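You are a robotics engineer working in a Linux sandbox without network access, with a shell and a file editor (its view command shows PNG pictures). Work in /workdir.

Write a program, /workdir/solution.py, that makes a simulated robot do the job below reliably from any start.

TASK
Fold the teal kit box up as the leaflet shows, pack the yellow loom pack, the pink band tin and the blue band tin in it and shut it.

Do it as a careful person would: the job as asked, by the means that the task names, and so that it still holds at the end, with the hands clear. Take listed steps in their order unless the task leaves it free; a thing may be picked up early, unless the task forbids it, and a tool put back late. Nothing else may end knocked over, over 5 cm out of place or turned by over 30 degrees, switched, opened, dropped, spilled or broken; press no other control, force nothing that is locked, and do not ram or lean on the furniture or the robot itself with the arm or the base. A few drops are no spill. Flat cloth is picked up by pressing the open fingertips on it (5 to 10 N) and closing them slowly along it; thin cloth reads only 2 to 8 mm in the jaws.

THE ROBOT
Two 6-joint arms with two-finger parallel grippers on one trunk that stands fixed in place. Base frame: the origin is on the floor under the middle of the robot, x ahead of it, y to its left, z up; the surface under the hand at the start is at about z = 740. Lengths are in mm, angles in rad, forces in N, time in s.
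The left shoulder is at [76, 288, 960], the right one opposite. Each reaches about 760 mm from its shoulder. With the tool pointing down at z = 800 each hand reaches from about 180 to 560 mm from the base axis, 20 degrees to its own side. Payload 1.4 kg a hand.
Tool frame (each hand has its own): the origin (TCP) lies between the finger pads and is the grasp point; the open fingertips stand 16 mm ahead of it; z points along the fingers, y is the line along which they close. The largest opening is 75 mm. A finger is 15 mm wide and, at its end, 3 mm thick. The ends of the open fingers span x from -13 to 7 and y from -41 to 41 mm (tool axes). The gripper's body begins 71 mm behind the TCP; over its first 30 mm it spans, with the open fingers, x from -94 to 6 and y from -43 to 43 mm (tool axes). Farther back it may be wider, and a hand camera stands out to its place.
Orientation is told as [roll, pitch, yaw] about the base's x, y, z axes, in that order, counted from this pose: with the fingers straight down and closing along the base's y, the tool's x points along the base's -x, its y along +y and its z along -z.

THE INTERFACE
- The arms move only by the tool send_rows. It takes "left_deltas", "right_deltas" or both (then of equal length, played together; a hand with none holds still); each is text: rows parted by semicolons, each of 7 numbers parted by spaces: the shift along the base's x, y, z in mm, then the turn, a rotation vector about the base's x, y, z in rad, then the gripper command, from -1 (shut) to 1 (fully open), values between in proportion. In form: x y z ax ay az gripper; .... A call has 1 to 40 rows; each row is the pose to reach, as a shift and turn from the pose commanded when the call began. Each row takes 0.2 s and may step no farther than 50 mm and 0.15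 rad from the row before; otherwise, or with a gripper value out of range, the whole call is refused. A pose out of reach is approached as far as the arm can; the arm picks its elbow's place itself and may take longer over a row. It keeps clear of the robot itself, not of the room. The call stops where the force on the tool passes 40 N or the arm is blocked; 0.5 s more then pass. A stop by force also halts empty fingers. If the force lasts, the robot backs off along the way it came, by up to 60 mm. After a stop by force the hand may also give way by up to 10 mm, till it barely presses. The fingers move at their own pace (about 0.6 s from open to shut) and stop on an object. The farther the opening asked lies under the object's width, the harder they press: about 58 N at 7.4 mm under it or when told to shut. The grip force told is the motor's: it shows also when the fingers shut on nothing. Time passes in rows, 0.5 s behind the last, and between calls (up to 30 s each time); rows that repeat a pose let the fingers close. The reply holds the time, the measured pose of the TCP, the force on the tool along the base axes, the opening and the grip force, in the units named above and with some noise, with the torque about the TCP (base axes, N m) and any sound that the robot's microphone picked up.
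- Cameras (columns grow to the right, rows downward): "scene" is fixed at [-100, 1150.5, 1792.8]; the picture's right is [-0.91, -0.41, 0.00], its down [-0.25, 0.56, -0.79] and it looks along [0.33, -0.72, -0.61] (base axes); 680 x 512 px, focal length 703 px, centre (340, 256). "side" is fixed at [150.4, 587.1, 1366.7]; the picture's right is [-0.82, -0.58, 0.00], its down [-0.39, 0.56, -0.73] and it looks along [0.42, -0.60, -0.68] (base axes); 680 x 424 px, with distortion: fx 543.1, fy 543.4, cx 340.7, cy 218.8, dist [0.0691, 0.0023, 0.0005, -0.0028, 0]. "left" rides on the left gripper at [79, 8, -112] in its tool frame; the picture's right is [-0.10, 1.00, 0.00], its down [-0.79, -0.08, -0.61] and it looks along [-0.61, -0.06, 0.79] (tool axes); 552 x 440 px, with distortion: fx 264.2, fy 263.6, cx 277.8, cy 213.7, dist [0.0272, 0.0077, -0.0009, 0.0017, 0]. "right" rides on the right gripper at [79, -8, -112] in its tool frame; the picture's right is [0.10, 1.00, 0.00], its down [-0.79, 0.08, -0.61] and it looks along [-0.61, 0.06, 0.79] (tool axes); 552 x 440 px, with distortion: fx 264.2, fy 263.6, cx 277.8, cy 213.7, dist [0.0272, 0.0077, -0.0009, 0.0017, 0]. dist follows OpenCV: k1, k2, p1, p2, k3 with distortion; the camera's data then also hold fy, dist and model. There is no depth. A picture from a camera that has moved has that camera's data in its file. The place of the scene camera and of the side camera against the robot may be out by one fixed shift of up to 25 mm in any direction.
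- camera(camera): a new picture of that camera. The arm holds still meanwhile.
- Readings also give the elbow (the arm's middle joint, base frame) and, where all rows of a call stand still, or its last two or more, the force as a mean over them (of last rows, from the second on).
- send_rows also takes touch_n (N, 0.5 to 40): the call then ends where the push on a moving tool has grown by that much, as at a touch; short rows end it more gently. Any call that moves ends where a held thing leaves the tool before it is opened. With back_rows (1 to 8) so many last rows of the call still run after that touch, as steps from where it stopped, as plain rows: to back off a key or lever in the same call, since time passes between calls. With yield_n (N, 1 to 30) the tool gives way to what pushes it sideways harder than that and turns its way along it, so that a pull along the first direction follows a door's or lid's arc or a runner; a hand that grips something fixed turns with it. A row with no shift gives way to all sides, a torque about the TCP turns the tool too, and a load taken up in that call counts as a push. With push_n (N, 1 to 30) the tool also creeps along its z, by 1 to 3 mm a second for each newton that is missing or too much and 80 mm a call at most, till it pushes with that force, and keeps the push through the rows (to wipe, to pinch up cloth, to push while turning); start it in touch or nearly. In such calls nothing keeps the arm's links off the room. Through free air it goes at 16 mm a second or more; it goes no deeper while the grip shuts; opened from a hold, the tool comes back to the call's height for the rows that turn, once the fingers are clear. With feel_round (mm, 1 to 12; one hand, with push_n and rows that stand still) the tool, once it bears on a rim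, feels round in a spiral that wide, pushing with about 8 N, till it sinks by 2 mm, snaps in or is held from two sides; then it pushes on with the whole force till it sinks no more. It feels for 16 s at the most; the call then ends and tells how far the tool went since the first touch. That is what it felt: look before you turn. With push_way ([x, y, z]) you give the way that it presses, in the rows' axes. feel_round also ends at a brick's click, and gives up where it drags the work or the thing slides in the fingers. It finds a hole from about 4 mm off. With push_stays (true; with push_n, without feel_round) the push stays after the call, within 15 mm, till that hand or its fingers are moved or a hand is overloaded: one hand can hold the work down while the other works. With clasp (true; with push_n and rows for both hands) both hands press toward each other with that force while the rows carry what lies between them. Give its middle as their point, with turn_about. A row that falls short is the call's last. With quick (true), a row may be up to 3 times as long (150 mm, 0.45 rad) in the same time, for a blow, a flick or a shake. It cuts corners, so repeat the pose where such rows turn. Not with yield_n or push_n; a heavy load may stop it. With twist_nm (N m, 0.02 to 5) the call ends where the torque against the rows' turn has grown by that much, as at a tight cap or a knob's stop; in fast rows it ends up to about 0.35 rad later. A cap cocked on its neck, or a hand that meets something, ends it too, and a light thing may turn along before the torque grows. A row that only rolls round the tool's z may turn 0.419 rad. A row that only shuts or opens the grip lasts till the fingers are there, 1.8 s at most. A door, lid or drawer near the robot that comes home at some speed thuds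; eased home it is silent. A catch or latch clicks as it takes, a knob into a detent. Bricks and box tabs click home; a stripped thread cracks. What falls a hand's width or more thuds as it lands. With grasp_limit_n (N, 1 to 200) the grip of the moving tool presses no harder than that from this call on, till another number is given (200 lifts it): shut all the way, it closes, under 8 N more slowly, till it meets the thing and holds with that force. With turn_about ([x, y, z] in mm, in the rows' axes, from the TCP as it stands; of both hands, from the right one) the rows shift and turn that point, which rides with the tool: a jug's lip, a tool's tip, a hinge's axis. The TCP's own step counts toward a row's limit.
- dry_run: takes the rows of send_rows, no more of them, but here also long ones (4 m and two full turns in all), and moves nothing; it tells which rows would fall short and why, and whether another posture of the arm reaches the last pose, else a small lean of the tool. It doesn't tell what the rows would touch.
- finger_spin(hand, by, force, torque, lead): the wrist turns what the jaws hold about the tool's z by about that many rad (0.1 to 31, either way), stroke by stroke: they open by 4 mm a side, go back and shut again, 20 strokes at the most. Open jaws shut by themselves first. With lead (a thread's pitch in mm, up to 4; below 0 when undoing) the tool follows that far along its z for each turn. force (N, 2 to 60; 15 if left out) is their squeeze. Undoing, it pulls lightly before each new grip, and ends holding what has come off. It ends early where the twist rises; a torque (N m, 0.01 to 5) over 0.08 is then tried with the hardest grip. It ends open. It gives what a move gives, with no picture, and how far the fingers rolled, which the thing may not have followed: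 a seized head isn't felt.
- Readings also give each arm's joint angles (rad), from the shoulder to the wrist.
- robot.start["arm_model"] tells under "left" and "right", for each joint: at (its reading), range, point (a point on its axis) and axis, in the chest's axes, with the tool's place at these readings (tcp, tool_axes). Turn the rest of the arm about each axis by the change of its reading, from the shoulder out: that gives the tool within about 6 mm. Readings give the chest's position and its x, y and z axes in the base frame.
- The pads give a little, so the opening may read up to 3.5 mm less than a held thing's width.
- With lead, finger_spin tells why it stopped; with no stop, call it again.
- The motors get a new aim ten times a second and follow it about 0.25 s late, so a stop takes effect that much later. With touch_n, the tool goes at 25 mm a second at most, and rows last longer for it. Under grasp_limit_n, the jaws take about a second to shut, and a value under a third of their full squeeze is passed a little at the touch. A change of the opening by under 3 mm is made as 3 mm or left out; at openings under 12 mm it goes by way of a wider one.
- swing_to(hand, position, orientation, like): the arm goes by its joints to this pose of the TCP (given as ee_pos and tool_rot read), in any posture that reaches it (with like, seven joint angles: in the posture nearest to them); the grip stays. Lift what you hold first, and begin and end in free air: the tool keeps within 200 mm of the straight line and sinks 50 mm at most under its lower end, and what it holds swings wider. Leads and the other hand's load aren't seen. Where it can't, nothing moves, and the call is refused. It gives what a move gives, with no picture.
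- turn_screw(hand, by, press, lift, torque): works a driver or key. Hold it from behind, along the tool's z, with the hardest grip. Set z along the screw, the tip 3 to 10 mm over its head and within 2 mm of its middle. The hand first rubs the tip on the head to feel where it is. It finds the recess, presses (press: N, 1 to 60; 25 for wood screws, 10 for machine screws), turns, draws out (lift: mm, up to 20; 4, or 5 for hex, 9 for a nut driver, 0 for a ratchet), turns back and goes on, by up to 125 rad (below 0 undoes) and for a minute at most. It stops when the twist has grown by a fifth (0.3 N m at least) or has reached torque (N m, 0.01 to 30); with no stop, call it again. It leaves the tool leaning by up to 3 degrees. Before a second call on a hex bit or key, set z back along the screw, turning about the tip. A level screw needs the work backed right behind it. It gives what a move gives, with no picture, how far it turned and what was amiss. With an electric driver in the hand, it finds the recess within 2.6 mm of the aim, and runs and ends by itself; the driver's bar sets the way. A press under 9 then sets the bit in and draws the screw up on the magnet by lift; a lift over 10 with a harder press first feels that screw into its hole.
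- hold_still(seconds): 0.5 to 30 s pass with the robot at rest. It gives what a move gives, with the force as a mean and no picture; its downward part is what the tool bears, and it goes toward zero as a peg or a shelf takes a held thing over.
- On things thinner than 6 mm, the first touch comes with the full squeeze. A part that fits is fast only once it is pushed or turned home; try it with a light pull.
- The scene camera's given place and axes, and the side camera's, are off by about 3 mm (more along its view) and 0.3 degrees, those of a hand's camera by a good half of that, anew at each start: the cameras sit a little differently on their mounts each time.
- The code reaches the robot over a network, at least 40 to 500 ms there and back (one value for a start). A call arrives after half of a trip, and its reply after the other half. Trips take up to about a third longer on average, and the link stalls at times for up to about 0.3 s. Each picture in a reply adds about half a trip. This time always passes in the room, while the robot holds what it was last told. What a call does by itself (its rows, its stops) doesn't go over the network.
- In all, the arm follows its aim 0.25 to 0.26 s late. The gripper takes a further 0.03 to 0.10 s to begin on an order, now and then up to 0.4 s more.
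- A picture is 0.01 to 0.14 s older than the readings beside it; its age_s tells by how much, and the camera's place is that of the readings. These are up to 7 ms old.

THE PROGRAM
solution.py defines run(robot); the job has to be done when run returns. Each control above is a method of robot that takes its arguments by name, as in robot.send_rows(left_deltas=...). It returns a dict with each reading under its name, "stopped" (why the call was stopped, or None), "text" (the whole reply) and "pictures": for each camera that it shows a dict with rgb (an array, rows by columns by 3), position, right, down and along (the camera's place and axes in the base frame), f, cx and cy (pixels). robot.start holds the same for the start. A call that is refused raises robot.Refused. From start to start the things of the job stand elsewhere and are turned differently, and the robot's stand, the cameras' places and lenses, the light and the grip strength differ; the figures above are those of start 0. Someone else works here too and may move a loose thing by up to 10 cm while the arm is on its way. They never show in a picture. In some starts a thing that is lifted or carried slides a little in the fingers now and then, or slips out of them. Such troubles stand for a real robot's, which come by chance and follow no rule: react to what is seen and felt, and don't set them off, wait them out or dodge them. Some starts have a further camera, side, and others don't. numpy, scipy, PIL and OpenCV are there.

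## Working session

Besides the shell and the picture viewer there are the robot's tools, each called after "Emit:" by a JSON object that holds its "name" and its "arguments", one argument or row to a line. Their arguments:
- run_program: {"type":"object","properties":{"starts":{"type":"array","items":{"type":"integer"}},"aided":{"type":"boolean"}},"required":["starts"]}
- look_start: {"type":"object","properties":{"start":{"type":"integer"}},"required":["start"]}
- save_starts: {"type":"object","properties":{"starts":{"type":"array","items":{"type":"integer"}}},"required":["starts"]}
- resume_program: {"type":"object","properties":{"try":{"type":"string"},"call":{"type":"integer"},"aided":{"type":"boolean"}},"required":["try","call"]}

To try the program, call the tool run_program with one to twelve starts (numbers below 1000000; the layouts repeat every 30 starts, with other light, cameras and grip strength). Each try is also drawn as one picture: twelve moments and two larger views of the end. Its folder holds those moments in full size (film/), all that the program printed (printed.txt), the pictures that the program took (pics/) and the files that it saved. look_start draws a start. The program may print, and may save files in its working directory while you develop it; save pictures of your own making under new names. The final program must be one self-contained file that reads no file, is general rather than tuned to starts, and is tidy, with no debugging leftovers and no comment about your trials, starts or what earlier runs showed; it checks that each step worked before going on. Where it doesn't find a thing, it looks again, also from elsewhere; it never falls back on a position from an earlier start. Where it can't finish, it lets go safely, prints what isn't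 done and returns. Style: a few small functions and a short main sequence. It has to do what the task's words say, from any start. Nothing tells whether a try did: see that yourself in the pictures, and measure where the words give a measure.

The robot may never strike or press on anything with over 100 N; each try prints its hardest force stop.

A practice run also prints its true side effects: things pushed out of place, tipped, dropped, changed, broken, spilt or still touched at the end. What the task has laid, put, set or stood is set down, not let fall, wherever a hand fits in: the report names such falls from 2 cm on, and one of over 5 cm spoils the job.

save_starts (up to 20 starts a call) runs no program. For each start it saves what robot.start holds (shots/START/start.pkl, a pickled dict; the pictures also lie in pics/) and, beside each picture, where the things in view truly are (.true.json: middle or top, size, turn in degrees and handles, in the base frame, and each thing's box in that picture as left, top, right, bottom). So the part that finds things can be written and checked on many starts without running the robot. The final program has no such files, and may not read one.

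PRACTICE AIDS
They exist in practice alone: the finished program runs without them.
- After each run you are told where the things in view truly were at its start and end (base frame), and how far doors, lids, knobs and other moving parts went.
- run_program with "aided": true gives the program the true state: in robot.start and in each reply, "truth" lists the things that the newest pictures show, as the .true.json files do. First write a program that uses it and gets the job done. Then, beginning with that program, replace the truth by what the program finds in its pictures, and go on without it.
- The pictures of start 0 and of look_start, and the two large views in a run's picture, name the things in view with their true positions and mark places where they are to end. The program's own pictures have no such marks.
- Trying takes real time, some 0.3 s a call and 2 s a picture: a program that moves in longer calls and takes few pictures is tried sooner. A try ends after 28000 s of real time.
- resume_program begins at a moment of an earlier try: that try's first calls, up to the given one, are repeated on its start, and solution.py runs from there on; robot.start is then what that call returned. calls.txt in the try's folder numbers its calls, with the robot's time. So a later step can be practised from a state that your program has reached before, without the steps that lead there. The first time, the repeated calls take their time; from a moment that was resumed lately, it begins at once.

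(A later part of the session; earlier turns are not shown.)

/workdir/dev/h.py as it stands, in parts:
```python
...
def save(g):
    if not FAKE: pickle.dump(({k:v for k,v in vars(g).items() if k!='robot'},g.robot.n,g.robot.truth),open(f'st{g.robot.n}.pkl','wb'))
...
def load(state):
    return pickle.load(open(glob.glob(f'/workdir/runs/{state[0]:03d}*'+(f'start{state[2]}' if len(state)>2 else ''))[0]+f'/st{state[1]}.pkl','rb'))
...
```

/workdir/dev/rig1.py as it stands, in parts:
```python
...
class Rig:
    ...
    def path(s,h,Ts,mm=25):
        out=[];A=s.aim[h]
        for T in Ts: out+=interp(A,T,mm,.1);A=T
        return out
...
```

```bash
cd /workdir; cat src/a_core.py; cat src/y_main.py
```

```text
"""Folds the teal kit box, packs the loom pack and the two tins in it and shuts it.

Lengths are in mm and angles in degrees, except for joint angles and rotation vectors (rad).
The box frame lies under the middle of the box's floor: x to the right, y toward the lid, z up.
Hand poses are those of the point between the fingertips, written for the right hand in the box
frame; for the left hand they are mirrored.
"""
import re

import cv2
import numpy as np
from numpy.linalg import inv, norm
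from scipy.ndimage import map_coordinates
from scipy.optimize import least_squares
from scipy.spatial.transform import Rotation

LEFT, RIGHT = -1, 1
NAME = {LEFT: "left", RIGHT: "right"}
TABLE = 740.0
CARD = 1.5
FREE = (0, 0, 0)


class Trouble(Exception):
    """A step did not work."""


class OutOfReach(Trouble):
    """A move was not begun, since the arm would not get there."""


# ---------------------------------------------------------------- poses

def pose(turn=(0, 0, 0), at=(0, 0, 0)):
    matrix = np.eye(4)
    matrix[:3, :3] = cv2.Rodrigues(np.array(turn, float))[0]
    matrix[:3, 3] = at
    return matrix


def shift(x=0, y=0, z=0):
    return pose(at=(x, y, z))


def rx(angle):
    return pose((np.radians(angle), 0, 0))


def ry(angle):
    return pose((0, np.radians(angle), 0))


def rz(angle):
    return pose((0, 0, np.radians(angle)))


def sin(angle):
    return np.sin(np.radians(angle))


def cos(angle):
    return np.cos(np.radians(angle))


def heading(frame):
    return np.degrees(np.arctan2(frame[1, 0], frame[0, 0]))


def apply(frame, points):
    return np.asarray(points) @ frame[:3, :3].T + frame[:3, 3]


def difference(a, b):
    """The shift and the rotation vector that lead from pose a to pose b."""
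    return b[:3, 3] - a[:3, 3], Rotation.from_matrix(b[:3, :3] @ a[:3, :3].T).as_rotvec()


def blend(a, b, share):
    way, turn = difference(a, b)
    return shift(*(a[:3, 3] + way * share)) @ pose(turn * share) @ shift(*-a[:3, 3]) @ a


def steps(a, b, longest, widest):
    way, turn = difference(a, b)
    return int(max(norm(way) / longest, norm(turn) / widest)) + 1


def hand(x=0, y=0, z=0, yaw=0, out=0, front=0):
    """A hand pose. At yaw 0 the camera is in front and the fingers close along x; at 90 it is
    on the outer side. The hand's body leans outward by `out` and to the front by `front`."""
    return shift(x, y, z) @ ry(out) @ rx(front) @ rz(yaw + 90) @ ry(180)


def back(target, distance):
    """The same pose, drawn back along the fingers."""
    return target @ shift(0, 0, -distance)


def mirrored(side, target):
    return np.diag([side, 1, 1, 1.0]) @ target @ np.diag([1, side, 1, 1.0])


TIP = shift(0, 0, 16)


# ---------------------------------------------------------------- the arms

class Arm:
    """One arm's kinematics, its calibration and what it was last told."""

    JOINTS = [0, 1, 3, 4, 5, 6]
    STIFFNESS = np.array([80, 80, 80, 10, 10, 10.0])
    FRICTION = np.array([0.18, 0.42, 0.35, 0.055, 0.048, 0.042])
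    FARTHEST = 110  # with its command much farther off than this, the arm counts as blocked
    # How far joint zeros, the arm's base and its camera's mount may lie from their stated places.
    SPREAD = np.r_[np.radians([1.5, 1, 1, 4, 3, 3, 0.6, 0.9, 3]), 30, 30, 6, np.radians([0.2] * 3), [1.3] * 3]

    def __init__(self, side, start):
        self.side, self.name = side, NAME[side]
        model, chest = start["arm_model"][self.name], np.array(start["chest position"])
        self.home, self.range, points, axes = (np.array(model[key])[self.JOINTS]
                                               for key in ("at", "range", "point", "axis"))
        self.points, self.axes = points + chest, axes / norm(axes, axis=1)[:, None]
        self.tool = pose(Rotation.from_matrix(np.array(model["tool_axes"]).T).as_rotvec(), model["tcp"] + chest)
        self.error, self.sightings = np.zeros(18), []
        self.drift, self.told, self.adrift = np.zeros(6), 75.0, False
        self.read(start)
        self.rest(self.reading)

    def chain(self, q):
        """The TCP's pose at joint angles q, and each joint's place and axis."""
        frame, points, axes = np.eye(4), [], []
        for point, axis, angle in zip(self.points, self.axes, q - self.home):
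            points.append(apply(frame, point))
            axes.append(frame[:3, :3] @ axis)
            joint = pose(axis * angle)
            joint[:3, 3] = point - joint[:3, :3] @ point
            frame = frame @ joint
        return frame @ self.tool, np.array(points), np.array(axes)

    def solve(self, target, q):
        """Joint angles near q for a TCP pose, and by how much they miss it."""
        for _ in range(40):
            tcp, points, axes = self.chain(q)
            way, turn = difference(tcp, target)
            miss = np.r_[way, 200 * turn]
            if norm(miss) < 0.03:
                break
            jacobian = np.hstack([np.cross(axes, tcp[:3, 3] - points), 200 * axes]).T
            change = np.linalg.solve(jacobian.T @ jacobian + 25 * np.eye(6), jacobian.T @ miss)
            q = q + change * min(1, 0.4 / np.abs(change).max())
        return q, norm(miss)

    def base(self, error=None):
        error = self.error if error is None else error
        return shift(350, 0, TABLE) @ pose(error[6:9], error[9:12]) @ shift(-350, 0, -TABLE)

    def tcp(self, q, error=None):
        """Where the TCP truly is when the joints read q."""
        error = self.error if error is None else error
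        return self.base(error) @ self.chain(q + error[:6])[0]

    def tip(self):
        return self.tcp(self.q) @ TIP

    def reach(self, tip, q, margin=0.01):
        """Joint readings near q that bring the fingertips to a pose, or None."""
        q, miss = self.solve(inv(self.base()) @ tip @ inv(TIP), q + self.error[:6])
        q = q - self.error[:6]
        inside = np.all(q > self.range[:, 0] + margin) and np.all(q < self.range[:, 1] - margin)
        return q if miss < 1 and inside else None

    def levers(self, q):
        """Joint torques per newton at the fingertips."""
        tcp, points, axes = self.chain(q)
        return np.cross(axes, (tcp @ TIP)[:3, 3] - points) / 1000

    def lag(self, q, push):
        """How far the soft joints must be told beyond q to rest there and push so hard."""
        return (self.levers(q) @ push + self.drift * self.FRICTION) / self.STIFFNESS

    def plan(self, tip, push):
        """Works out the TCP pose to command for the next row."""
        q = self.reach(tip, self.goal)
        if q is None:
            raise OutOfReach(f"the {self.name} hand cannot reach far enough")
        self.drift = np.clip(self.drift + (q - self.goal) / 0.003, -1, 1)
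        self.goal, self.aim, self.push = q, tip, push
        tcp = self.chain(q)[0]
        for _ in range(3):
            self.planned = self.chain(q + self.lag(q, push))[0]
            push = push * min(1, self.FARTHEST / norm(difference(tcp, self.planned)[0] + 1e-6))

    def words(self, command, width):
        """A row as the robot takes it."""
        return " ".join(f"{v:.4f}" for v in np.r_[(*difference(self.command, command), width / 37.5 - 1)])

    def read(self, reply):
        turn = Rotation.from_euler("xyz", reply[self.name + "_tool_rot"]).as_rotvec()
        self.reading = pose(turn, reply[self.name + "_ee_pos"]) @ ry(180)
        self.q = self.solve(self.reading, np.array(reply[self.name + "_joint angles"])[self.JOINTS])[0]
        self.opening = reply[self.name + "_grip_width"]

    def rest(self, command):
        """Drops what was planned: the next move starts from where the hand is."""
        self.command = self.planned = command
        self.goal, self.aim, self.push, self.width = self.q, self.tip(), np.zeros(3), self.told

    def learn(self, mount, camera):
        """Refits the calibration with one more true pose of the hand's camera; returns the worst misfit."""
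        self.sightings.append((self.q, mount, camera))

        def misfit(scaled):
            error, parts = scaled * self.SPREAD, [scaled]
            for q, mount, camera in self.sightings:
                to_tip = inv(mount) @ TIP
                way, turn = difference(self.camera(q, mount, error) @ to_tip, camera @ to_tip)
                parts += [way, 220 * turn]
            return np.concatenate(parts)

        fit = least_squares(misfit, self.error / self.SPREAD, loss="soft_l1", f_scale=2, max_nfev=8)
        self.correct(fit.x * self.SPREAD)
        return np.abs(fit.fun[18:]).max()

    def correct(self, error):
        self.error = error
        self.aim = self.tcp(self.goal) @ TIP

    def camera(self, q, mount, error=None):
        error = self.error if error is None else error
        return self.tcp(q, error) @ mount @ pose(error[12:15], error[15:])


def leg(arms, goals, step):
    """The rows that lead the arms to their goals: in each, a TCP command and an opening for each arm."""
    goals = dict(zip(arms, goals))
    count = max(max(steps(arm.aim, target, step, 0.1), int(abs(width - arm.width) / 13) + 1, int(norm(push - arm.push) / 2.6) + 1)
                for arm, (target, width, push) in goals.items())
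    for left in range(count, 0, -1):
        for arm, (target, width, push) in goals.items():
            arm.width += (width - arm.width) / left
            arm.plan(blend(arm.aim, target, 1 / left), arm.push + (push - arm.push) / left)
        yield {arm: (arm.planned, arm.width) for arm in arms}


def spaced(rows):
    """The same rows, with more put in where a step would be longer than the robot allows."""
    last, fine = {arm: arm.command for arm in rows[0]}, []
    for row in rows:
        parts = max(steps(last[arm], command, 48, 0.145) for arm, (command, _) in row.items())
        fine += [{arm: (blend(last[arm], command, part / parts), width) for arm, (command, width) in row.items()}
                 for part in range(1, parts + 1)]
        last = {arm: command for arm, (command, _) in row.items()}
    return fine


class Rig:
    """The robot, and what is known of the job: the box's pose and folds, the station where it is folded,
    the hand that holds it, the sounds heard, the places of the goods, which one the right hand carries and how."""

    def __init__(self, robot):
        self.robot = robot
        self.arms = {side: Arm(side, robot.start) for side in NAME}
        self.box, self.folds, self.station = np.eye(4), {}, None
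        self.holder, self.heard = None, ""
        self.places, self.lifted, self.goods_edge = {}, set(), 0
        self.load, self.grip = None, None

    def aim(self, side):
        return mirrored(side, inv(self.box) @ self.arms[side].aim)

    def tip(self, side):
        return mirrored(side, inv(self.box) @ self.arms[side].tip())

    def move(self, side, *keys, step=12, wait=1, **options):
        """Leads a hand through keys: each a pose, or (pose, opening) or (pose, opening, push)."""
        self.together({side: keys}, step, wait, **options)

    def attempt(self, side, *keys, **options):
        """A move that may be out of reach; tells whether it was made."""
        try:
            self.move(side, *keys, **options)
        except OutOfReach:
            return False
        return True

    def together(self, keys, step=12, wait=1, **options):
        """The same for one or both hands; they arrive at their keys at the same time."""
        arms = [self.arms[side] for side in keys]
        try:
            rows = [row for goals in zip(*keys.values()) for row in leg(arms, map(self.goal, arms, goals), step)]
            rows += rows[-1:] * wait
            while rows:
                rows = self.send(spaced(rows), options)
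        except Trouble:
            for arm in arms:
                arm.rest(arm.command)
            raise

    def goal(self, arm, key):
        """A key's pose, opening and push in the base frame; what it leaves out stays as it is."""
        target, width, push = (*key, None)[:3] if isinstance(key, tuple) else (key, None, None)
        return (self.box @ mirrored(arm.side, target), arm.width if width is None else min(width, 75),
                arm.push if push is None else self.box[:3, :3] @ np.multiply(push, (arm.side, 1, 1)))

    def send(self, rows, options):
        """Plays as many rows as one call takes; returns those that are left."""
        deltas = {arm.name + "_deltas": ";".join(arm.words(*row[arm]) for row in rows[:40]) for arm in rows[0]}
        if "fall short" in self.robot.dry_run(**deltas)["text"]:
            raise OutOfReach("a move would fall short")
        reply = self.robot.send_rows(**deltas, **options)
        self.heard += reply["text"]
        stop = re.search(r"row (\d+)", reply["stopped"] or "")
        played = min(int(stop[1]) if stop else 40, len(rows))
        for arm, order in rows[played - 1].items():
            arm.command, arm.told = order
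        orders = {arm: (arm.command, arm.told) for arm in self.arms.values()}
        for arm in orders:
            before = arm.reading
            arm.read(reply)
            if reply["stopped"]:
                arm.command, arm.adrift = arm.reading if arm in rows[0] else before, True
        if not reply["stopped"]:
            return rows[played:]
        # Card that slides out from between open fingers ends a call too; the move then simply goes on.
        if any(f"({arm.name} hand): the held thing left" in reply["stopped"] and arm.told > 2 for arm in rows[0]):
            return [{**orders, **row} for row in rows[played - 1:]]
        for arm in orders:
            arm.rest(arm.command)
        raise Trouble(reply["stopped"])

    def anchor(self, side):
        """After a stop the commanded pose is only roughly known: this sets it anew, in free air."""
        arm = self.arms[side]
        if arm.adrift:
            turn = Rotation.from_matrix((arm.command @ ry(180))[:3, :3]).as_euler("xyz")
            arm.read(self.robot.swing_to(hand=arm.name, position=arm.command[:3, 3].tolist(), orientation=turn.tolist(),
                                         like=np.insert(arm.q, 2, 0).tolist()))
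            arm.adrift = False

    def grasp(self, side, force=200):
        """Shuts the fingers with no more than that force; returns the opening."""
        self.move(side, (self.aim(side), 0), wait=3, grasp_limit_n=force)
        for _ in range(4):
            before = self.arms[side].opening
            self.move(side, self.aim(side), wait=0)
            if before - self.arms[side].opening < 0.5:
                break
        return self.arms[side].opening

    def view(self, camera):
        """A new picture of a hand's camera (given by its side) or of a fixed one (by name)."""
        name = NAME.get(camera, camera)
        if camera in NAME:
            self.anchor(camera)
        view = View(self.robot.camera(camera=name)["pictures"][name])
        if camera in NAME:
            arm = self.arms[camera]
            view.mount = inv(arm.reading) @ view.pose
            view.pose = arm.camera(arm.q, view.mount)
        return view


# ---------------------------------------------------------------- the job

def check(rig, side, fold, least, most=180, also=(), places=ABOVE):
    """Measures a fold, and others that may have moved with it."""
    stand_aside(rig, -side)
    look(rig, side, fold, *also, places=places)
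    if not least < rig.folds[fold] < most:
        raise Trouble(f"the fold stands at {rig.folds[fold]:.0f} degrees")


def packing_spot(rig):
    """Near enough for the right hand to pack the box, and clear of the goods."""
    y = np.clip(rig.goods_edge + 165, 60, 120)
    return spot(np.interp(y, (90, 120), (375, 355)), y, 4)


def bend_back_wall(rig):
    if rig.folds.get("back", 0) < 22:
        x, y = rig.box[:2, 3]
        clear = np.clip(rig.goods_edge + 275, 80, 240)
        rig.station = spot(max(385, x - 31), clear, 3 + (clear - 60) * 0.03)
        y = np.clip(y + 20, 0, max(clear, 180))
        bring(rig, spot(max(min(x - 8, 325, 530 - y), x - 85), y, 9))
        start_back_wall(rig, rig.station)
    check(rig, LEFT, "back", 22)


def bend_front_wall(rig):
    if rig.folds.get("front", 0) < 13:
        bring(rig, rig.station, 25)
        start_front_wall(rig)
    check(rig, LEFT, "front", 13, also=["back"])


def stand_back_wall(rig):
    if rig.folds["back"] < 80:
        bring(rig, rig.station, 25)
        fold_back_wall(rig)
    check(rig, LEFT, "back", 80)


def make_side(rig, side):
    flat = min(rig.folds.get((name, side), 0) for name in ("outer", "inner")) < 15
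    if flat:
        rig.folds.update({(name, side): 0 for name in ("outer", "top", "inner")})
    if side == LEFT:
        hold(rig, RIGHT)
        carry(rig, spot(390, max(packing_spot(rig)[1, 3], 90), 0))
    elif rig.holder:
        carry(rig, rig.station if flat else spot(385, min(rig.box[1, 3], 155), 6))
    else:
        if rig.folds.get(("back ear", RIGHT), 0) < 30:
            bring(rig, rig.station, 15)
        raise_front_wall(rig)
    look(rig, side)
    if flat:
        fold_back_ear(rig, side)
        fold_front_ear(rig, side)
    if side == RIGHT and push_back_wall(rig, side, 1.5):
        leave_back_wall(rig, side)
    if flat:
        raise_side(rig, side)
    else:
        raise_side_again(rig, side)
    pinch_side(rig, side)
    shear_side(rig, side)
    lock_side(rig, side)


def fold_wing(rig, side):
    hold(rig, -side)
    if side == RIGHT:
        carry(rig, packing_spot(rig))
    if rig.folds.get(("wing", side), 0) < 30:
        turn_wing(rig, side)
    if not crease_wing(rig, side):
        let_go(rig)
        check(rig, -side, ("wing", side), 82)


def open_lid(rig):
    if rig.folds.get("lid", 0) > -30:
        hold(rig, LEFT)
        fold_tuck(rig)
    let_go(rig)
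    check(rig, RIGHT, "lid", -90, -30)


def pack(rig, name):
    if not rig.load:
        look(rig, RIGHT)
        if name in rig.lifted and lies_in_box(rig, name):
            return
        take(rig, name)
    put(rig, name)
    if not lies_in_box(rig, name):
        raise Trouble(f"the {name} is not seen in the box")


def close(rig):
    if rig.folds["lid"] < 62:
        # The holding hand lies low, so that the tuck flap's corner passes it.
        hold(rig, LEFT, hand(48, -51, 41, 90, 59))
        carry(rig, spot(388, rig.box[1, 3], 0))
        look(rig, RIGHT)
        rig.move(RIGHT, hand(*READY), step=30, wait=0)
        shut_lid(rig)
    check(rig, RIGHT, "lid", 62)
    press_lid(rig)
    check(rig, RIGHT, "lid", 84.5, places=BESIDE)


# Each step: what it does, its function with its arguments, and the folds to measure after a trouble.
STEPS = [
    ("find the flat box", survey, (), ()),
    ("draw it clear of the goods", free_blank, (), ()),
    ("bend the back wall", bend_back_wall, (), ("back",)),
    ("bend the front wall", bend_front_wall, (), ("front", "back")),
    ("stand the back wall up", stand_back_wall, (), ("back",)),
    ("fold and lock the right side", make_side, (RIGHT,), (("outer", RIGHT),)),
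    ("fold and lock the left side", make_side, (LEFT,), (("outer", LEFT),)),
    ("fold the lid's left wing", fold_wing, (LEFT,), ()),
    ("fold the lid's right wing", fold_wing, (RIGHT,), ()),
    ("fold the tuck flap", open_lid, (), ("lid",)),
    *((f"pack the {name}", pack, (name,), ()) for name in GOODS),
    ("shut the lid", close, (), ("lid",))]


def achieve(rig, title, step, arguments, loose):
    """Does a step; after a trouble it draws back, looks and tries again. Tells whether it worked."""
    for attempt in range(4):
        try:
            if attempt:
                withdraw(rig)
                if rig.folds.get(("inner", RIGHT)) == 90:
                    let_go(rig)
                look(rig, RIGHT if rig.holder else LEFT, *loose)
                withdraw(rig)
            step(rig, *arguments)
            return True
        except (Trouble, rig.robot.Refused) as trouble:
            print(f"Trying to {title}: {trouble}")
            if DEBUG is not None: print('   at', *[f'{t.name}:{t.lineno}' for t in __import__('traceback').extract_tb(trouble.__traceback__) if '/src/' in t.filename and 'a_core' not in t.filename][1:])
    return False


def finish(rig):
    """Sets down what is still carried, lets go of the box and takes the hands clear."""
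    for part, *arguments in ((withdraw,), (put_back,), (let_go,), (stand_aside, LEFT, RIGHT)):
        try:
            part(rig, *arguments)
        except (Trouble, rig.robot.Refused) as trouble:
            print(f"The hands may not be clear: {trouble}")


def run(robot):
    rig = Rig(robot)
    for number, step in enumerate(STEPS):
        if not achieve(rig, *step):
            print("Not done:", "; ".join(title for title, *_ in STEPS[number:]))
            break
    finish(rig)
```

```bash
cd /workdir; cat src/d_hands.py
```

```text
# ---------------------------------------------------------------- holding and moving the box

READY = (190, -25, 110, 50, 25, 12)


def lowest(target, width=0):
    """How far the lowest corner of the fingertips lies under the point between them."""
    return -min((target[:3, :3] @ (x, y, 0))[2] for x in (-5, 6) for y in (-3 - width / 2, 3 + width / 2))


def on_card(target, width=0):
    return shift(z=CARD + lowest(target, width) - 1) @ target


def press(rig, target, width, force):
    """Sets the right hand's fingertips down and presses."""
    rig.move(RIGHT, (back(shift(z=35) @ target, 55), width, FREE), shift(z=12) @ target, step=30, wait=0)
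    rig.move(RIGHT, target, (target, None, (0, 0, -1.5)), (target, None, (0, 0, -force)), step=5)


def press_on(rig, x, y):
    """Holds flat card down with two fingertips, the right hand leaning out of the other's way."""
    turn = np.interp(rig.box[:2, 3].sum(), (500, 620), (0, -25))
    press(rig, on_card(shift(x, y) @ rz(turn) @ hand(yaw=90, out=38), 64), 64, 18)


def lift_off(rig, *sides):
    rig.together({side: [(rig.aim(side), None, FREE), shift(z=12) @ rig.aim(side),
                         back(shift(z=45) @ rig.aim(side), 25)] for side in sides}, step=25, wait=0)


def drag(rig, goal, sides=(LEFT, RIGHT), force=5):
    """Slides the open blank to a new place under the fingertips; they keep in front of a lid that stands."""
    starts, ends = {}, {}
    far = 1.5 if rig.folds.get("back", 0) > 60 else np.clip((rig.box[0, 3] - 290) / 100, 0, 1)
    for side in sides:
        turned = seen_from(rig, side, spot(0, 0)) @ hand(yaw=75, out=28, front=12 * far)
        turned[:3, 3] = 0
        place = (112 - side * np.interp(rig.box[1, 3], (90, 170), (30, 0)), 25 - 35 * far, 0)
        starts[side] = shift(*place) @ on_card(turned)
        ends[side] = shift(*apply(seen_from(rig, side, goal), place)) @ on_card(turned)
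    rig.together({side: [(back(at, 70), 0, FREE), shift(z=12) @ at] for side, at in starts.items()}, step=30, wait=0)
    rig.together({side: [at, (at, None, (0, 0, -1.5)), (at, None, (0, 0, -force))] for side, at in starts.items()}, step=5)
    keys = {}
    for side in sides:
        way, off = ends[side][:3, 3] - starts[side][:3, 3], rig.tip(side)[:3, 3] - starts[side][:3, 3]
        off, push = shift(*off[:2]), force * (0.36 * way / max(norm(way), 5) - (0, 0, 1))
        keys[side] = [(off @ starts[side], None, push), off @ ends[side]]
    rig.together(keys, step=12)
    rig.box = goal
    for side in sides:
        rig.arms[side].aim = rig.arms[side].tip()
    lift_off(rig, *sides)


def free_blank(rig):
    """The goods' board may lie on the blank's flap: holds the board and draws the blank away from it."""
    find_goods(rig, *GOODS)
    first, middle, last = sorted((place[:2, 3] for place in rig.places.values()), key=lambda at: at[1])
    across = (last - first)[::-1] * (48, -48) / norm(last - first)
    beside = min((at + way for at in (first, middle, last) for way in (across, -across)),
                 key=lambda at: at[1] + 2 * max(abs(at[0] - 385), 65))

    for _ in range(3):
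        gap = apply(rig.box, SAMPLES[:, 0])[:, 1].min() - last[1]
        if gap > 72:
            rig.goods_edge = last[1]
            return stand_aside(rig, RIGHT)
        press(rig, inv(rig.box) @ spot(*beside) @ hand(z=BOARD + 3, front=15), 0, 2.5)
        drag(rig, shift(0, 92 - gap) @ rig.box, [LEFT], 17)
        lift_off(rig, RIGHT)
        look(rig, LEFT)
    raise Trouble("the flat box did not come free of the board")


def bring(rig, goal, near=20):
    """Drags the blank till it is seen to lie near the goal."""
    for _ in range(3):
        if steps(rig.box, goal, near, near / 200) == 1:
            break
        drag(rig, goal)
        look(rig, LEFT)


def clamp(rig, side, grip):
    """Shuts the fingers on the front wall and presses the box on the table."""
    rig.move(side, (grip, 0), (grip, None, FREE), wait=2)
    if not 0.5 < rig.arms[side].opening < 3:
        raise Trouble("the front wall is not between the fingers")
    rig.move(side, (grip, None, (0, 0, -15)))
    rig.move(side, shift(0, (rig.tip(side) - grip)[1, 3]) @ grip, wait=0)
    rig.holder = side


def let_go(rig):
    side, rig.holder = rig.holder, None
    if side:
        aim = rig.aim(side)
        rig.move(side, (aim, None, FREE), (aim, rig.arms[side].opening + 18), aim, back(aim, 55), hand(*READY), step=20, wait=0)


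def hold(rig, side, grip=hand(47, -51, 38, 90, 48)):
    """Takes the box by its upright front wall."""
    if rig.holder != side:
        let_go(rig)
        rig.move(-side, hand(*READY), step=30, wait=0)
        look(rig, side)
        way = [hand(*READY), back(grip, 75)] if rig.folds.get("lid", 0) > 20 else [back(shift(z=40) @ grip, 30)]
        rig.move(side, (way[0], 30, FREE), *way[1:], back(grip, 35), grip, step=20, wait=0)
        clamp(rig, side, grip)


def carry(rig, goal, *helpers):
    """Moves the held box just clear of the table."""
    keys = {}
    for side in (rig.holder, *helpers):
        grip = rig.aim(side)
        moved = seen_from(rig, side, goal) @ grip
        keys[side] = [(grip, None, FREE), shift(z=3) @ grip, shift(z=3) @ moved, moved,
                      (moved, None, (0, 0, -15 * (side == rig.holder)))]
    rig.together(keys, wait=2)
    rig.box = goal


def withdraw(rig):
    """After a trouble: the holding hand presses the box down again, the others draw back."""
    if rig.holder and rig.arms[rig.holder].opening < 0.5:
        rig.holder = None
    if rig.load and rig.arms[RIGHT].opening < GOODS[rig.load][3] - 8:
        rig.load = None
    for side, arm in rig.arms.items():
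        aim = rig.aim(side)
        if side == rig.holder:
            rig.move(side, (shift(z=37 - aim[2, 3]) @ aim, 0, (0, 0, -15)))
        elif aim[2, 3] < 160:
            width = 0 if side == RIGHT and rig.load else arm.opening + 18
            rise = shift(z=max(85 - aim[2, 3], 20))
            rig.move(side, (aim, width, FREE), wait=1)
            if not rig.attempt(side, back(aim, 20), rise @ back(aim, 45), wait=0):
                rig.attempt(side, rise @ aim, wait=0)
    for side in NAME:
        if side != rig.holder:
            rig.attempt(side, hand(*READY), step=25, wait=0)
            stand_aside(rig, side)
```

```bash
cd /workdir; cat dev/h.py; echo ------; cat dev/lidy.py; echo ------; cat dev/rebuild.py; echo ------; cat dev/full.py; echo -----; cat dev/build.py; echo ----; cat dev/ed.py; echo; cat runs/181_start446/printed.txt; sed -n 415,470p runs/181_start446/calls.txt | cut -c1-150
```

```text
"""development harness: logging, saved states, kinematic fake"""
import pickle,glob,os,sys,atexit,traceback
import lib
from lib import *
import boxm,body,util,kin
SH={'front':'fw','back':'bw','lid':'l','tuck':'tf'}
for s,c in((-1,'l'),(1,'r')): SH.update({(n,s):c+k for n,k in(('front ear','fe'),('back ear','be'),('wing','lw'),('outer','ow'),('top','wt'),('inner','iw'))})
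LONG={v:k for k,v in SH.items()}
class Proxy:
    def __init__(s,robot): s.r=robot;s.start=robot.start;s.Refused=robot.Refused;s.n=0;s.truth={};s.A={};s.note(robot.start)
    def note(s,r):
        s.A={}
        for t in r.get('truth') or []:
            s.truth[t['name']]=t
            if 'now' in t: s.A[''.join(w[0] for w in t['name'][13:].split())]=t['now']
    def __getattr__(s,k):
        def f(**a):
            r=getattr(s.r,k)(**a)
            if k=='dry_run':
                s.n+=1
                if 'fall short' in r['text']: print('   ! dry',r['text'][:250])
                return r
            s.n+=1;s.last=r
            if k=='camera': s.note(r)
            else:
                for hh in ('left','right'):
                    if hh+'_wrist_force' in r and norm(r[hh+'_wrist_force'])>27: print('   F',s.n,hh,np.array(r[hh+'_wrist_force']))
                odd=[l for l in r['text'].split('\n') if l.strip() and not l.startswith(('left_','right_','chest','clock','left joints','right joints','stops so far'))]
                if odd: print('   !',s.n,' / '.join(odd)[:220])
            return r
        return f
def save(g):
    if not FAKE: pickle.dump(({k:v for k,v in vars(g).items() if k!='robot'},g.robot.n,g.robot.truth),open(f'st{g.robot.n}.pkl','wb'))
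FAKE=bool(os.environ.get('FAKE'))
WATCH={}
class Dev(Rig):
    def together(g,*a,**k):
        save(g);Rig.together(g,*a,**k);save(g)
        f=sys._getframe(1)
        while 'a_core' in f.f_code.co_filename: f=f.f_back
        if not FAKE and f.f_code.co_name in WATCH:
            for s in a[0]: say(g,s,f'{f.f_code.co_name}:{f.f_lineno}')
            if WATCH[f.f_code.co_name]: see(g,*[list(a[0])[0] if c=='own' else c for c in WATCH[f.f_code.co_name].split()])
    def view(g,c):
        save(g);v=Rig.view(g,c);save(g)
        if not FAKE and c in NAME: pickle.dump((v.pose,g.box,g.folds,g.robot.last.get('truth'),g.robot.last['pictures'],getattr(g,'world',None)),open(f'v{g.robot.n}.pkl','wb'))
        return v
def load(state):
    return pickle.load(open(glob.glob(f'/workdir/runs/{state[0]:03d}*'+(f'start{state[2]}' if len(state)>2 else ''))[0]+f'/st{state[1]}.pkl','rb'))
def begin(robot,state=None):
    p=Proxy(robot)
    if isinstance(state,list): state=min(state,key=lambda st:abs(st[2]%30-robot.n) if FAKE else sum(norm(a.reading[:3,3]-robot.start[a.name+'_ee_pos']) for a in load(st)[0]['arms'].values()))
    if state: g=Dev.__new__(Dev);d,p.n,p.truth=load(state);vars(g).update(d);g.robot=p;[vars(a).setdefault('adrift',False) for a in g.arms.values()]
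    else: g=Dev(p)
    if FAKE: robot.attach(g,state)
    return g
def felt(g,s):
    a=g.arms[s];e=(a.solve(a.command,a.q)[0]-a.q)*a.STIFFNESS-a.drift*a.FRICTION;SG=np.array([.4,.6,.7,.06,.06,.05])
    return g.box[:3,:3].T@np.linalg.lstsq(a.levers(a.q)/SG[:,None],e/SG,rcond=None)[0]*(s,1,1)
def say(g,s,msg=''):
    if not FAKE: print(f'[{g.robot.n}]',msg,NAME[s][0],'aim',g.aim(s)[:3,3],'at',g.tip(s)[:3,3],'F',felt(g,s),'w',g.arms[s].opening)
def true_box(g):
    B=util.boxT(g.robot.truth['teal kit box']);B[2,3]-=1;return B
def anchor(g): g.world=g.box@inv(true_box(g))
def report(g,only=None):
    if FAKE: return
    if 'teal kit box' not in g.robot.truth: return print()
    T=inv(g.box)@getattr(g,'world',np.eye(4))@true_box(g)
    print(f'[{g.robot.n}] box',T[:3,3].round(),round(heading(T)),'tilt',g.robot.truth['teal kit box']['tilt'],' '.join(f'{k}={v:.0f}' for k,v in sorted(g.robot.A.items()) if abs(v)>2.5 and (only is None or k in only.split())))
def see(g,*cs,only=None):
    A={}
    if FAKE: return
    for c in cs or ('side',): g.view(c);A.update(g.robot.A)
    g.robot.A=A;report(g,only)
class Fake:
    class Refused(Exception): pass
    def __init__(s,n):
        n%=30;s.start=util.start(n);s.n=n;s.t=0;s.start['truth']=list(util.truth(n).values());s.g=None
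        s.mount={k:inv(kin.read(s.start,k))@View(s.start['pictures'][k]).pose for k in NAME.values()}
        s.K={k:kin.Kin(s.start['arm_model'][k]) for k in NAME.values()};s.worst={}
    def attach(s,g,state):
        _truth['g']=g;s.g=g;s.T={a.name:a.command for a in g.arms.values()};s.q={a.name:a.q for a in g.arms.values()};s.w={a.name:a.width for a in g.arms.values()}
        lib.Arm.lag=lambda *a:0;lib.Arm.learn=lambda a,*b:a.sightings.append(0) or 0
        for a in g.arms.values(): s.T[a.name]=a.command=a.planned=a.chain(a.goal)[0];s.q[a.name]=a.goal
    def out(s):
        o=dict(stopped=None,text='clock '+os.environ.get('CLICK','click'))
        for h in NAME.values():
            j=np.zeros(7);j[kin.JI]=s.q[h]
            o.update({h+'_ee_pos':s.T[h][:3,3],h+'_tool_rot':Rotation.from_matrix(s.T[h][:3,:3]@kin.R0).as_euler('xyz'),h+'_joint angles':j,h+'_grip_width':max(s.w[h],5.7 if any(f.name in('pinch_side','crease_wing','shut_lid') for f in traceback.extract_stack()) else 1.2)})
        return o
    def send_rows(s,**k):
        g=s.g;R={h:np.array([r.split() for r in k[h+'_deltas'].split(';')],float) for h in NAME.values() if h+'_deltas' in k};C=dict(s.T);m=[999]*5;hit={}
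        for i in range(len(next(iter(R.values())))):
            s.t+=.2
            for h in R:
                r=R[h][i];T=pose(r[3:6])@C[h];T[:3,3]=C[h][:3,3]+r[:3];a=g.arms[LEFT if h=='left' else RIGHT]
                assert steps(T,s.T[h],50,.15)==1 and abs(r[6])<=1
                s.T[h]=T;s.q[h]=a.solve(T,s.q[h])[0];s.w[h]=(r[6]+1)*37.5;m[3]=min(m[3],np.degrees(s.K[h].margin(s.q[h]).min()))
                if os.environ.get('HIT'):
                    for kk,d in boxm.near(inv(g.box)@a.tcp(s.q[h]),s.w[h],-a.side,{SH[n]:v for n,v in g.folds.items()},('floor',)).items():
                        if kk[1][0]!='f' or os.environ['HIT']=='2': hit[(h[0],)+kk]=min(hit.get((h[0],)+kk,99),d)
            S=[body.spheres(s.K[a.name],s.q[a.name]+a.error[:6],s.w[a.name],-a.side) for a in g.arms.values()]
            m[:3]=np.minimum(m[:3],[body.gap(*S),min(map(body.beam,S)),min((a[22:,2]-a[22:,3]).min() for a in S)-740])
            m[4]=min(m[4],body.gap(S[0][48:],S[1]),body.gap(S[0],S[1][50:]))
        s.t+=.7;f=sys._getframe()
        while f and not(f.f_code.co_filename.endswith('.py') and ('/src/' in f.f_code.co_filename and 'a_core' not in f.f_code.co_filename or 'solution' in f.f_code.co_filename or '/tmp/' in f.f_code.co_filename)): f=f.f_back
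        where=f'{f.f_code.co_name}:{f.f_lineno}'
        bad=' '.join(f'{n}{v:.0f}' for n,v,l in zip(('arms','beam','table','joint','wrist'),m,(28,33,8,4,68)) if v<l)+''.join(f" {'/'.join(k)}:{d:.0f}" for k,d in hit.items())
        k_=where+'lr'[list(R)[0]=='right']
        if bad and bad not in s.worst.get(k_,''): s.worst[k_]=(s.worst.get(k_,'')+' '+bad).strip()
        return s.out()
    def camera(s,camera):
        g=s.g;p=dict(s.start['pictures'][camera]);v=View(p)
        if camera in s.T:
            a=g.arms[LEFT if camera=='left' else RIGHT];T=s.T[camera]@s.mount[camera];p.update(position=T[:3,3],right=T[:3,0],down=T[:3,1],along=T[:3,2]);v.pose=a.camera(s.q[camera],s.mount[camera])
        im=np.full(p['rgb'].shape,200,np.uint8);at=v.project(placed(g.box@panel_frames(g.folds),OWNER,SAMPLES[:,0]))
        for i in range(len(PANELS)): cv2.fillPoly(im,[np.int32(at[OWNER==i]*8)],(30,110,115),shift=3)
        p['rgb']=cv2.GaussianBlur(im,(0,0),.7);return dict(pictures={camera:p},text='')
    def swing_to(s,**k): return s.out()
    def hold_still(s,seconds): return s.out()
    def dry_run(s,**k): return dict(text='')
def loc(g,s,*loose):
    n=look(g,s,*[LONG[k] for k in loose])
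    if not FAKE: print('locate',n,{k:round(g.folds[LONG[k]]) for k in loose});report(g)
def ymin(g):
    return np.clip(max(t['centre'][1] for k,t in g.robot.truth.items() if k.endswith(('tin','pack')) and not k.startswith('goal'))+272,80,240)
AFTER={};OPT={}
POST=dict(start_back_wall={'back':37},start_front_wall={'front':19},fold_back_wall={'back':88},fold_tuck={'lid':-44},shut_lid={'lid':90})
def _wrap(n):
    f=getattr(lib,n)
    def w(g,*a,**k):
        if not FAKE and n in AFTER: print(f'[{g.robot.n}] >',n,*[x for x in a if isinstance(x,(int,str))])
        r=f(g,*a,**k)
        if not FAKE and n=='locate': print('',{SH[x]:round(g.folds.get(x,0)) for x in a[1:]},end=' ');report(g)
        if not FAKE and n=='look' and hasattr(g,'world') and OPT.get('truthfix'):
            T=g.world@true_box(g);T=spot(T[0,3],T[1,3],heading(T)+90)
            if steps(T,g.box,6,.06)>1: print('   TRUTHFIX');g.box=T
        if not FAKE and AFTER.get(n): see(g,*AFTER[n].split())
        if FAKE: g.folds.update(POST.get(n,{}))
        if not FAKE: save(g)
        return r
    setattr(lib,n,w);globals()[n]=w
for _n,_f in list(vars(lib).items()):
    if type(_f).__name__=='function' and _f.__code__.co_varnames[:1]==('rig',) and _n not in ('seen_from','grip_on','packing_spot'): _wrap(_n)
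if FAKE:
    _truth={}
    def _find(v,k,support=7): t=_truth[k];return shift(*t['centre'][:2],747)@rz(t['yaw']+90) if support>2 else _truth['g'].box
    lib.find_thing=_find
    lib.Rig.grasp=lambda g,s,f:(g.move(s,(g.aim(s),36)),36)[1]
    _init=Fake.__init__
    def _i(s,n): _init(s,n);_truth.update(util.truth(n))
    Fake.__init__=_i

def main(f):
    """prints go to log.txt; only lines printed with out() and the result reach the reply"""
    def run(robot):
        if FAKE: return f(robot)
        import time
        sys.stdout=open('log.txt','w',buffering=1)
        try: f(robot);e=OPT.get('end','finished')
        except Exception as x:
            traceback.print_exc(file=sys.stdout)
            e=f'{type(x).__name__} {x} '+' '.join(f'{t.name}:{t.lineno}' for t in traceback.extract_tb(x.__traceback__) if ('/src/' in t.filename and 'a_core' not in t.filename) or 'solution' in t.filename)
        sys.stdout.close();sys.stdout=sys.__stdout__;print(e,*[l.strip()[:150] for l in open('log.txt') if l.startswith(('Trying','   at'))],sep='\n')
    return run

def once(g,i):
    """one attempt only"""
    st=STEPS[i];getattr(lib,st[1].__name__)(g,*st[2])
def go(g,first=0,last=99):
    for i,st in enumerate(STEPS):
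        if not first<=i<=last: continue
        if not FAKE: print(f'[{g.robot.n}] #{i}')
        if not achieve(g,*st): print('Not done:',st[0]);OPT['end']='NOT DONE '+st[0];break
        if i==0 and not FAKE and 'teal kit box' in g.robot.truth: anchor(g)
    if last==99: finish(g)
------
import sys;sys.path.insert(0,'/workdir/dev')
from h import *
OUT=[]
def s2(g,msg):
    if FAKE: return
    g.view('scene');A=dict(g.robot.A);g.view('right');A.update(g.robot.A)
    T=inv(g.box)@g.world@true_box(g) if hasattr(g,'world') else np.eye(4)
    OUT.append(msg+' '+' '.join(f'{k}={A[k]:.1f}' for k in ('l','tf','fw','bw','llw','rlw') if k in A)+f' tip {(inv(T)@g.tip(RIGHT))[:3,3]} F {felt(g,RIGHT)} box {T[:2,3]}')
def fresh(robot,state):
    g=begin(robot,state)
    r=robot.hold_still(seconds=0.5)
    for a in g.arms.values(): a.read(r);a.told=0 if a.opening<2 else a.opening;a.rest(a.reading);a.adrift=True
    g.anchor(LEFT);g.anchor(RIGHT)
    d,_,g.robot.truth=load((176,628,435));g.world=d['world'];g.box=d['box']
    return g
def driver(state):
  def deco(f):
    @main
    def run(robot):
        try: f(fresh(robot,state))
        finally: OPT['end']='\n'.join(OUT);print(OPT['end'])
    return run
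  return deco
def prs(g,y,push,msg='',lean=15,width=20,rep=True):
    home = on_card(shift(12, y, 50.75) @ hand(0, 0, 0, 0, 10, lean), width)
    g.move(RIGHT, (shift(z=60) @ home, width, FREE), shift(z=36) @ home, step=30, wait=0)
    g.move(RIGHT, (shift(z=22) @ home, None, (0, 0, -1.5)), home, (home, None, push), step=6, wait=2)
    if rep: s2(g,f'{msg} down {y} {push}')
    lift_off(g, RIGHT)
    s2(g,'  up')
def sides(g,poses=((110,-20,135,90,45,0),(130,-20,110,90,40,5),(130,-30,120,70,40,15))):
    box,folds=g.box,dict(g.folds);r=[]
    for p in poses:
        if g.attempt(RIGHT,(hand(*p),0,FREE),step=35,wait=2):
            ok=locate(g,g.view(RIGHT),'lid',reach=30);r.append(f"{ok} {g.folds['lid']:.1f}")
        else: r.append('unreach')
        g.box,g.folds=box,dict(folds)
    OUT.append('   views '+' | '.join(r))
------
"""rebuild a rig state (calibration + box) from the pictures of an unaided try: rebuild.py RUN START PIC CALL"""
import sys;sys.path.insert(0,'/workdir/dev')
import lib;from lib import *;import util,glob,pickle
import json
def rebuild(run,n):
    d=f'/workdir/runs/{run:03d}_start{n}/pics/'
    class R: start=util.start(n)
    g=Rig(R)
    mount={s:inv(g.arms[s].reading)@View(R.start['pictures'][NAME[s]]).pose for s in NAME}
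    files={s:sorted(glob.glob(d+f'*{NAME[s]}.png'))[1:] for s in NAME}
    def view(s,f=None):
        v=View(util.loadpic(f or files[s].pop(0)));a=g.arms[s]
        a.reading=v.pose@inv(mount[s]);a.q=a.solve(a.reading,a.q)[0];a.goal=a.q
        v.mount=mount[s];v.pose=a.camera(a.q,v.mount);return v
    g.view=view;g.together=lambda *a,**k:None
    survey(g)
    return g,view,files
SHUT={'front':90,'back':90,'lid':88,'tuck':102}
for s in NAME: SHUT.update({(k,s):v for k,v in(('front ear',88),('back ear',88),('outer',90),('top',90),('inner',90),('wing',92))})
if __name__=='__main__':
    run,n,pic,call=map(int,sys.argv[1:5])
    g,view,files=rebuild(run,n)
    print([a.error for a in g.arms.values()])
    g.folds=dict(SHUT);g.box=spot(390,60,-2)
    v=view(RIGHT,f'/workdir/runs/{run:03d}_start{n}/pics/{pic:03d}_right.png')
    print(locate(g,v,'lid'),g.folds['lid'],g.box[:3,3],heading(g.box))
    del g.view,g.together
    pickle.dump(({k:v for k,v in vars(g).items() if k!='robot'},call,{}),open(f'/workdir/runs/{run:03d}_start{n}/st{call}.pkl','wb'))
------
import sys;sys.path.insert(0,'/workdir/dev')
from h import *
AFTER.update(raise_side='',pinch_side='',shear_side='scene',lock_side='scene',crease_wing='scene',put='',take='')
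lib.DEBUG=not FAKE
@main
def run(robot):
    go(begin(robot))
-----
"""concatenates src into the final solution.py, without the debugging lines"""
import glob,re,sys
s=''.join(open(f).read() for f in sorted(glob.glob('/workdir/src/[a-y]_*.py')))
s=s.replace('DEBUG = False\n\n\n','')
s=''.join(l for l in s.splitlines(True) if 'DEBUG' not in l)
assert '\n\n\n\n' not in s
open(sys.argv[1] if len(sys.argv)>1 else '/workdir/solution.py','w').write(s)
print(len(s.splitlines()),'lines, longest',max(map(len,s.splitlines())))
----
def sub(p,a,b,n=None):
    p=p if '/' in p else '/workdir/src/'+p+'.py';s=open(p).read();assert a in s,(p,a);open(p,'w').write(s.replace(a,b))

Trying to pack the yellow loom pack: a finger came down on the yellow loom pack
Trying to pack the yellow loom pack: a finger came down on the yellow loom pack
415 638.1 s dry_run
416 641.9 s send_rows
417 642.3 s dry_run
418 647.0 s send_rows
419 647.4 s dry_run
420 652.5 s send_rows
421 652.8 s dry_run
422 654.4 s send_rows
423 654.8 s dry_run
424 658.8 s send_rows
425 659.1 s camera
426 660.9 s dry_run
427 662.3 s send_rows
428 662.6 s camera
429 663.8 s dry_run
430 665.8 s send_rows
431 666.1 s dry_run
432 668.9 s send_rows
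433 669.2 s camera
434 670.1 s dry_run
435 671.7 s send_rows
436 671.9 s camera
437 672.8 s dry_run
438 673.8 s send_rows
439 674.0 s dry_run
440 676.7 s send_rows
441 677.0 s dry_run
442 678.4 s send_rows
443 678.8 s dry_run
444 681.8 s send_rows
445 682.0 s dry_run
446 683.6 s send_rows
447 684.0 s dry_run
448 685.6 s send_rows
449 685.9 s dry_run
450 688.2 s send_rows
451 688.5 s dry_run
452 690.5 s send_rows
453 690.8 s dry_run
454 693.1 s send_rows
455 693.4 s camera
456 694.5 s dry_run
457 696.3 s send_rows
458 696.6 s dry_run
459 698.1 s send_rows
460 698.4 s dry_run
461 700.3 s send_rows
462 700.6 s dry_run
463 702.4 s send_rows
464 702.8 s dry_run
465 705.2 s send_rows
466 705.5 s camera
467 706.6 s dry_run
468 708.8 s send_rows
469 709.1 s dry_run
470 711.9 s send_rows
```

```bash
cd /workdir; ls runs/181_start446 | head; ls runs/181_start446/pics | tail -40; sed -n 470,520p runs/181_start446/calls.txt | grep camera; ls shots/446; python3 - <<'E'
import json,glob
f=sorted(glob.glob('/workdir/shots/446/pics/*.true.json'))
for t in json.load(open(f[0])) if isinstance(json.load(open(f[0])),list) else json.load(open(f[0])).values():
    print(t)
E
```

```text
calls.txt
film
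film.png
pics
printed.txt
solution.py
505_left.json
505_left.png
516_right.json
516_right.png
521_right.json
521_right.png
541_left.json
541_left.png
552_right.json
552_right.png
557_right.json
557_right.png
573_right.json
573_right.png
586_right.json
586_right.png
589_right.json
589_right.png
595_right.json
595_right.png
610_right.json
610_right.png
623_right.json
623_right.png
627_right.json
627_right.png
632_right.json
632_right.png
647_right.json
647_right.png
661_right.json
661_right.png
666_left.json
666_left.png
679_right.json
679_right.png
720_right.json
720_right.png
732_right.json
732_right.png
471 712.2 s camera
490 733.7 s camera
501 745.5 s camera
506 751.9 s camera
pics
start.pkl
0.0
[{'name': 'teal kit box', 'centre': [309.0, 174.0, 741.0], 'size': [171.0, 102.0, 2.0], 'yaw': -113.0, 'tilt': 0, 'foot_top_z': [740.0, 742.0], 'box': [235, 4, 414, 155]}, {'name': 'yellow loom pack', 'centre': [350.0, -91.0, 758.0], 'size': [70.0, 34.0, 20.0], 'yaw': 12.0, 'tilt': 0, 'foot_top_z': [748.0, 768.0], 'box': [63, 115, 135, 182]}, {'name': 'teal kit box inside', 'top': [313.0, 173.0, 742.0], 'size': [132.0, 76.0], 'yaw': -113.0}, {'name': 'pink band tin', 'centre': [383.0, -238.0, 757.0], 'size': [42.0, 42.0, 19.0], 'yaw': 12.0, 'tilt': 0, 'foot_top_z': [748.0, 767.0], 'box': [-12, 163, 26, 199]}, {'name': 'blue band tin', 'centre': [366.0, -165.0, 757.0], 'size': [42.0, 42.0, 19.0], 'yaw': 12.0, 'tilt': 0, 'foot_top_z': [748.0, 767.0], 'box': [25, 148, 73, 184]}, {'name': 'party goods board', 'centre': [366.0, -165.0, 744.0], 'size': [130.0, 240.0, 8.0], 'yaw': 12.0, 'tilt': 0, 'foot_top_z': [740.0, 748.0], 'box': [-14, 76, 168, 221]}, {'name': 'teal kit box right outer wall', 'centre': [265.0, 72.0, 741.0], 'moves': 'turns', 'axis': [-0.92, 0.4, 0.0], 'pivot': [275.0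, 96.0, 741.0], 'now': -0.0, 'shut_open': [90.0, 0.0], 'box': [191, -16, 259, 113]}, {'name': 'teal kit box back wall', 'centre': [379.0, 144.0, 741.0], 'moves': 'turns', 'axis': [-0.4, -0.92, 0.0], 'pivot': [356.0, 154.0, 741.0], 'now': -0.0, 'shut_open': [90.0, 0.0], 'box': [227, 113, 361, 185]}, {'name': 'teal kit box right back ear', 'centre': [336.0, 48.0, 741.0], 'handles': [[326.0, 34.0, 741.0]], 'moves': 'turns', 'axis': [-0.92, 0.4, 0.0], 'pivot': [347.0, 68.0, 741.0], 'now': 0.0, 'shut_open': [90.0, 0.0], 'box': [193, 103, 236, 150]}, {'name': 'teal kit box right wall top', 'centre': [255.0, 47.0, 741.0], 'moves': 'turns', 'axis': [-0.92, 0.4, 0.0], 'pivot': [256.0, 50.0, 741.0], 'now': -0.0, 'shut_open': [90.0, 0.0], 'box': [187, -16, 207, 95]}, {'name': 'teal kit box front wall', 'centre': [240.0, 204.0, 741.0], 'moves': 'turns', 'axis': [0.4, 0.92, 0.0], 'pivot': [263.0, 195.0, 741.0], 'now': 0.0, 'shut_open': [90.0, 0.0], 'box': [261, -19, 445, 72]}, {'name': 'teal kit box right front ear', 'centre': [199.0, 107.0, 741.0], 'handles': [[196.0, 90.0, 741.0]], 'moves': 'turns', 'axis': [-0.92, 0.4, 0.0], 'pivot': [206.0, 128.0, 741.0], 'now': -0.0, 'shut_open': [90.0, 0.0], 'box': [217, -16, 266, 4]}, {'name': 'teal kit box right inner wall', 'centre': [244.0, 23.0, 741.0], 'handles': [[237.0, 7.0, 741.0]], 'moves': 'turns', 'axis': [-0.92, 0.4, 0.0], 'pivot': [254.0, 45.0, 741.0], 'now': -0.0, 'shut_open': [90.0, 0.0], 'box': [140, -18, 202, 94]}, {'name': 'teal kit box lid', 'centre': [448.0, 115.0, 741.0], 'moves': 'turns', 'axis': [-0.4, -0.92, 0.0], 'pivot': [402.0, 134.0, 741.0], 'now': -0.0, 'shut_open': [90.0, 0.0], 'box': [218, 152, 340, 234]}, {'name': 'teal kit box right lid wing', 'centre': [412.0, 26.0, 741.0], 'handles': [[415.0, 7.0, 741.0]], 'moves':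 'turns', 'axis': [-0.92, 0.4, 0.0], 'pivot': [417.0, 44.0, 741.0], 'now': 0.0, 'shut_open': [90.0, 0.0], 'box': [192, 152, 232, 208]}, {'name': 'teal kit box left outer wall', 'centre': [353.0, 276.0, 741.0], 'moves': 'turns', 'axis': [0.92, -0.4, 0.0], 'pivot': [343.0, 253.0, 741.0], 'now': -0.0, 'shut_open': [90.0, 0.0], 'box': [364, 70, 452, 166]}]
```

```bash
cd /workdir; ls runs/181_start446/pics | grep png | tr '\n' ' '; python3 - <<'E'
from PIL import Image
import glob
fs=[f'/workdir/runs/181_start446/pics/{n}_right.png' for n in (482,485,)]
import os
fs=[f for f in sorted(glob.glob('/workdir/runs/181_start446/pics/*_right.png')) if 470<int(os.path.basename(f)[:3])<560]
print(fs)
W=Image.new('RGB',(552*3,440*((len(fs)+2)//3)))
for i,f in enumerate(fs): W.paste(Image.open(f),(552*(i%3),440*(i//3)))
W.save('/tmp/m446.png')
E
```

```text
000_left.png 000_right.png 000_scene.png 000_side.png 006_left.png 009_left.png 013_left.png 016_left.png 020_left.png 024_left.png 027_left.png 031_left.png 035_left.png 041_right.png 044_right.png 048_right.png 051_right.png 055_right.png 059_right.png 062_right.png 066_right.png 070_right.png 076_left.png 079_right.png 100_left.png 116_left.png 129_left.png 186_left.png 234_left.png 266_left.png 288_right.png 302_right.png 355_right.png 369_left.png 383_left.png 435_left.png 474_right.png 477_right.png 482_right.png 485_right.png 505_left.png 516_right.png 521_right.png 541_left.png 552_right.png 557_right.png 573_right.png 586_right.png 589_right.png 595_right.png 610_right.png 623_right.png 627_right.png 632_right.png 647_right.png 661_right.png 666_left.png 679_right.png 720_right.png 732_right.png ['/workdir/runs/181_start446/pics/474_right.png', '/workdir/runs/181_start446/pics/477_right.png', '/workdir/runs/181_start446/pics/482_right.png',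 '/workdir/runs/181_start446/pics/485_right.png', '/workdir/runs/181_start446/pics/516_right.png', '/workdir/runs/181_start446/pics/521_right.png', '/workdir/runs/181_start446/pics/552_right.png', '/workdir/runs/181_start446/pics/557_right.png']
```

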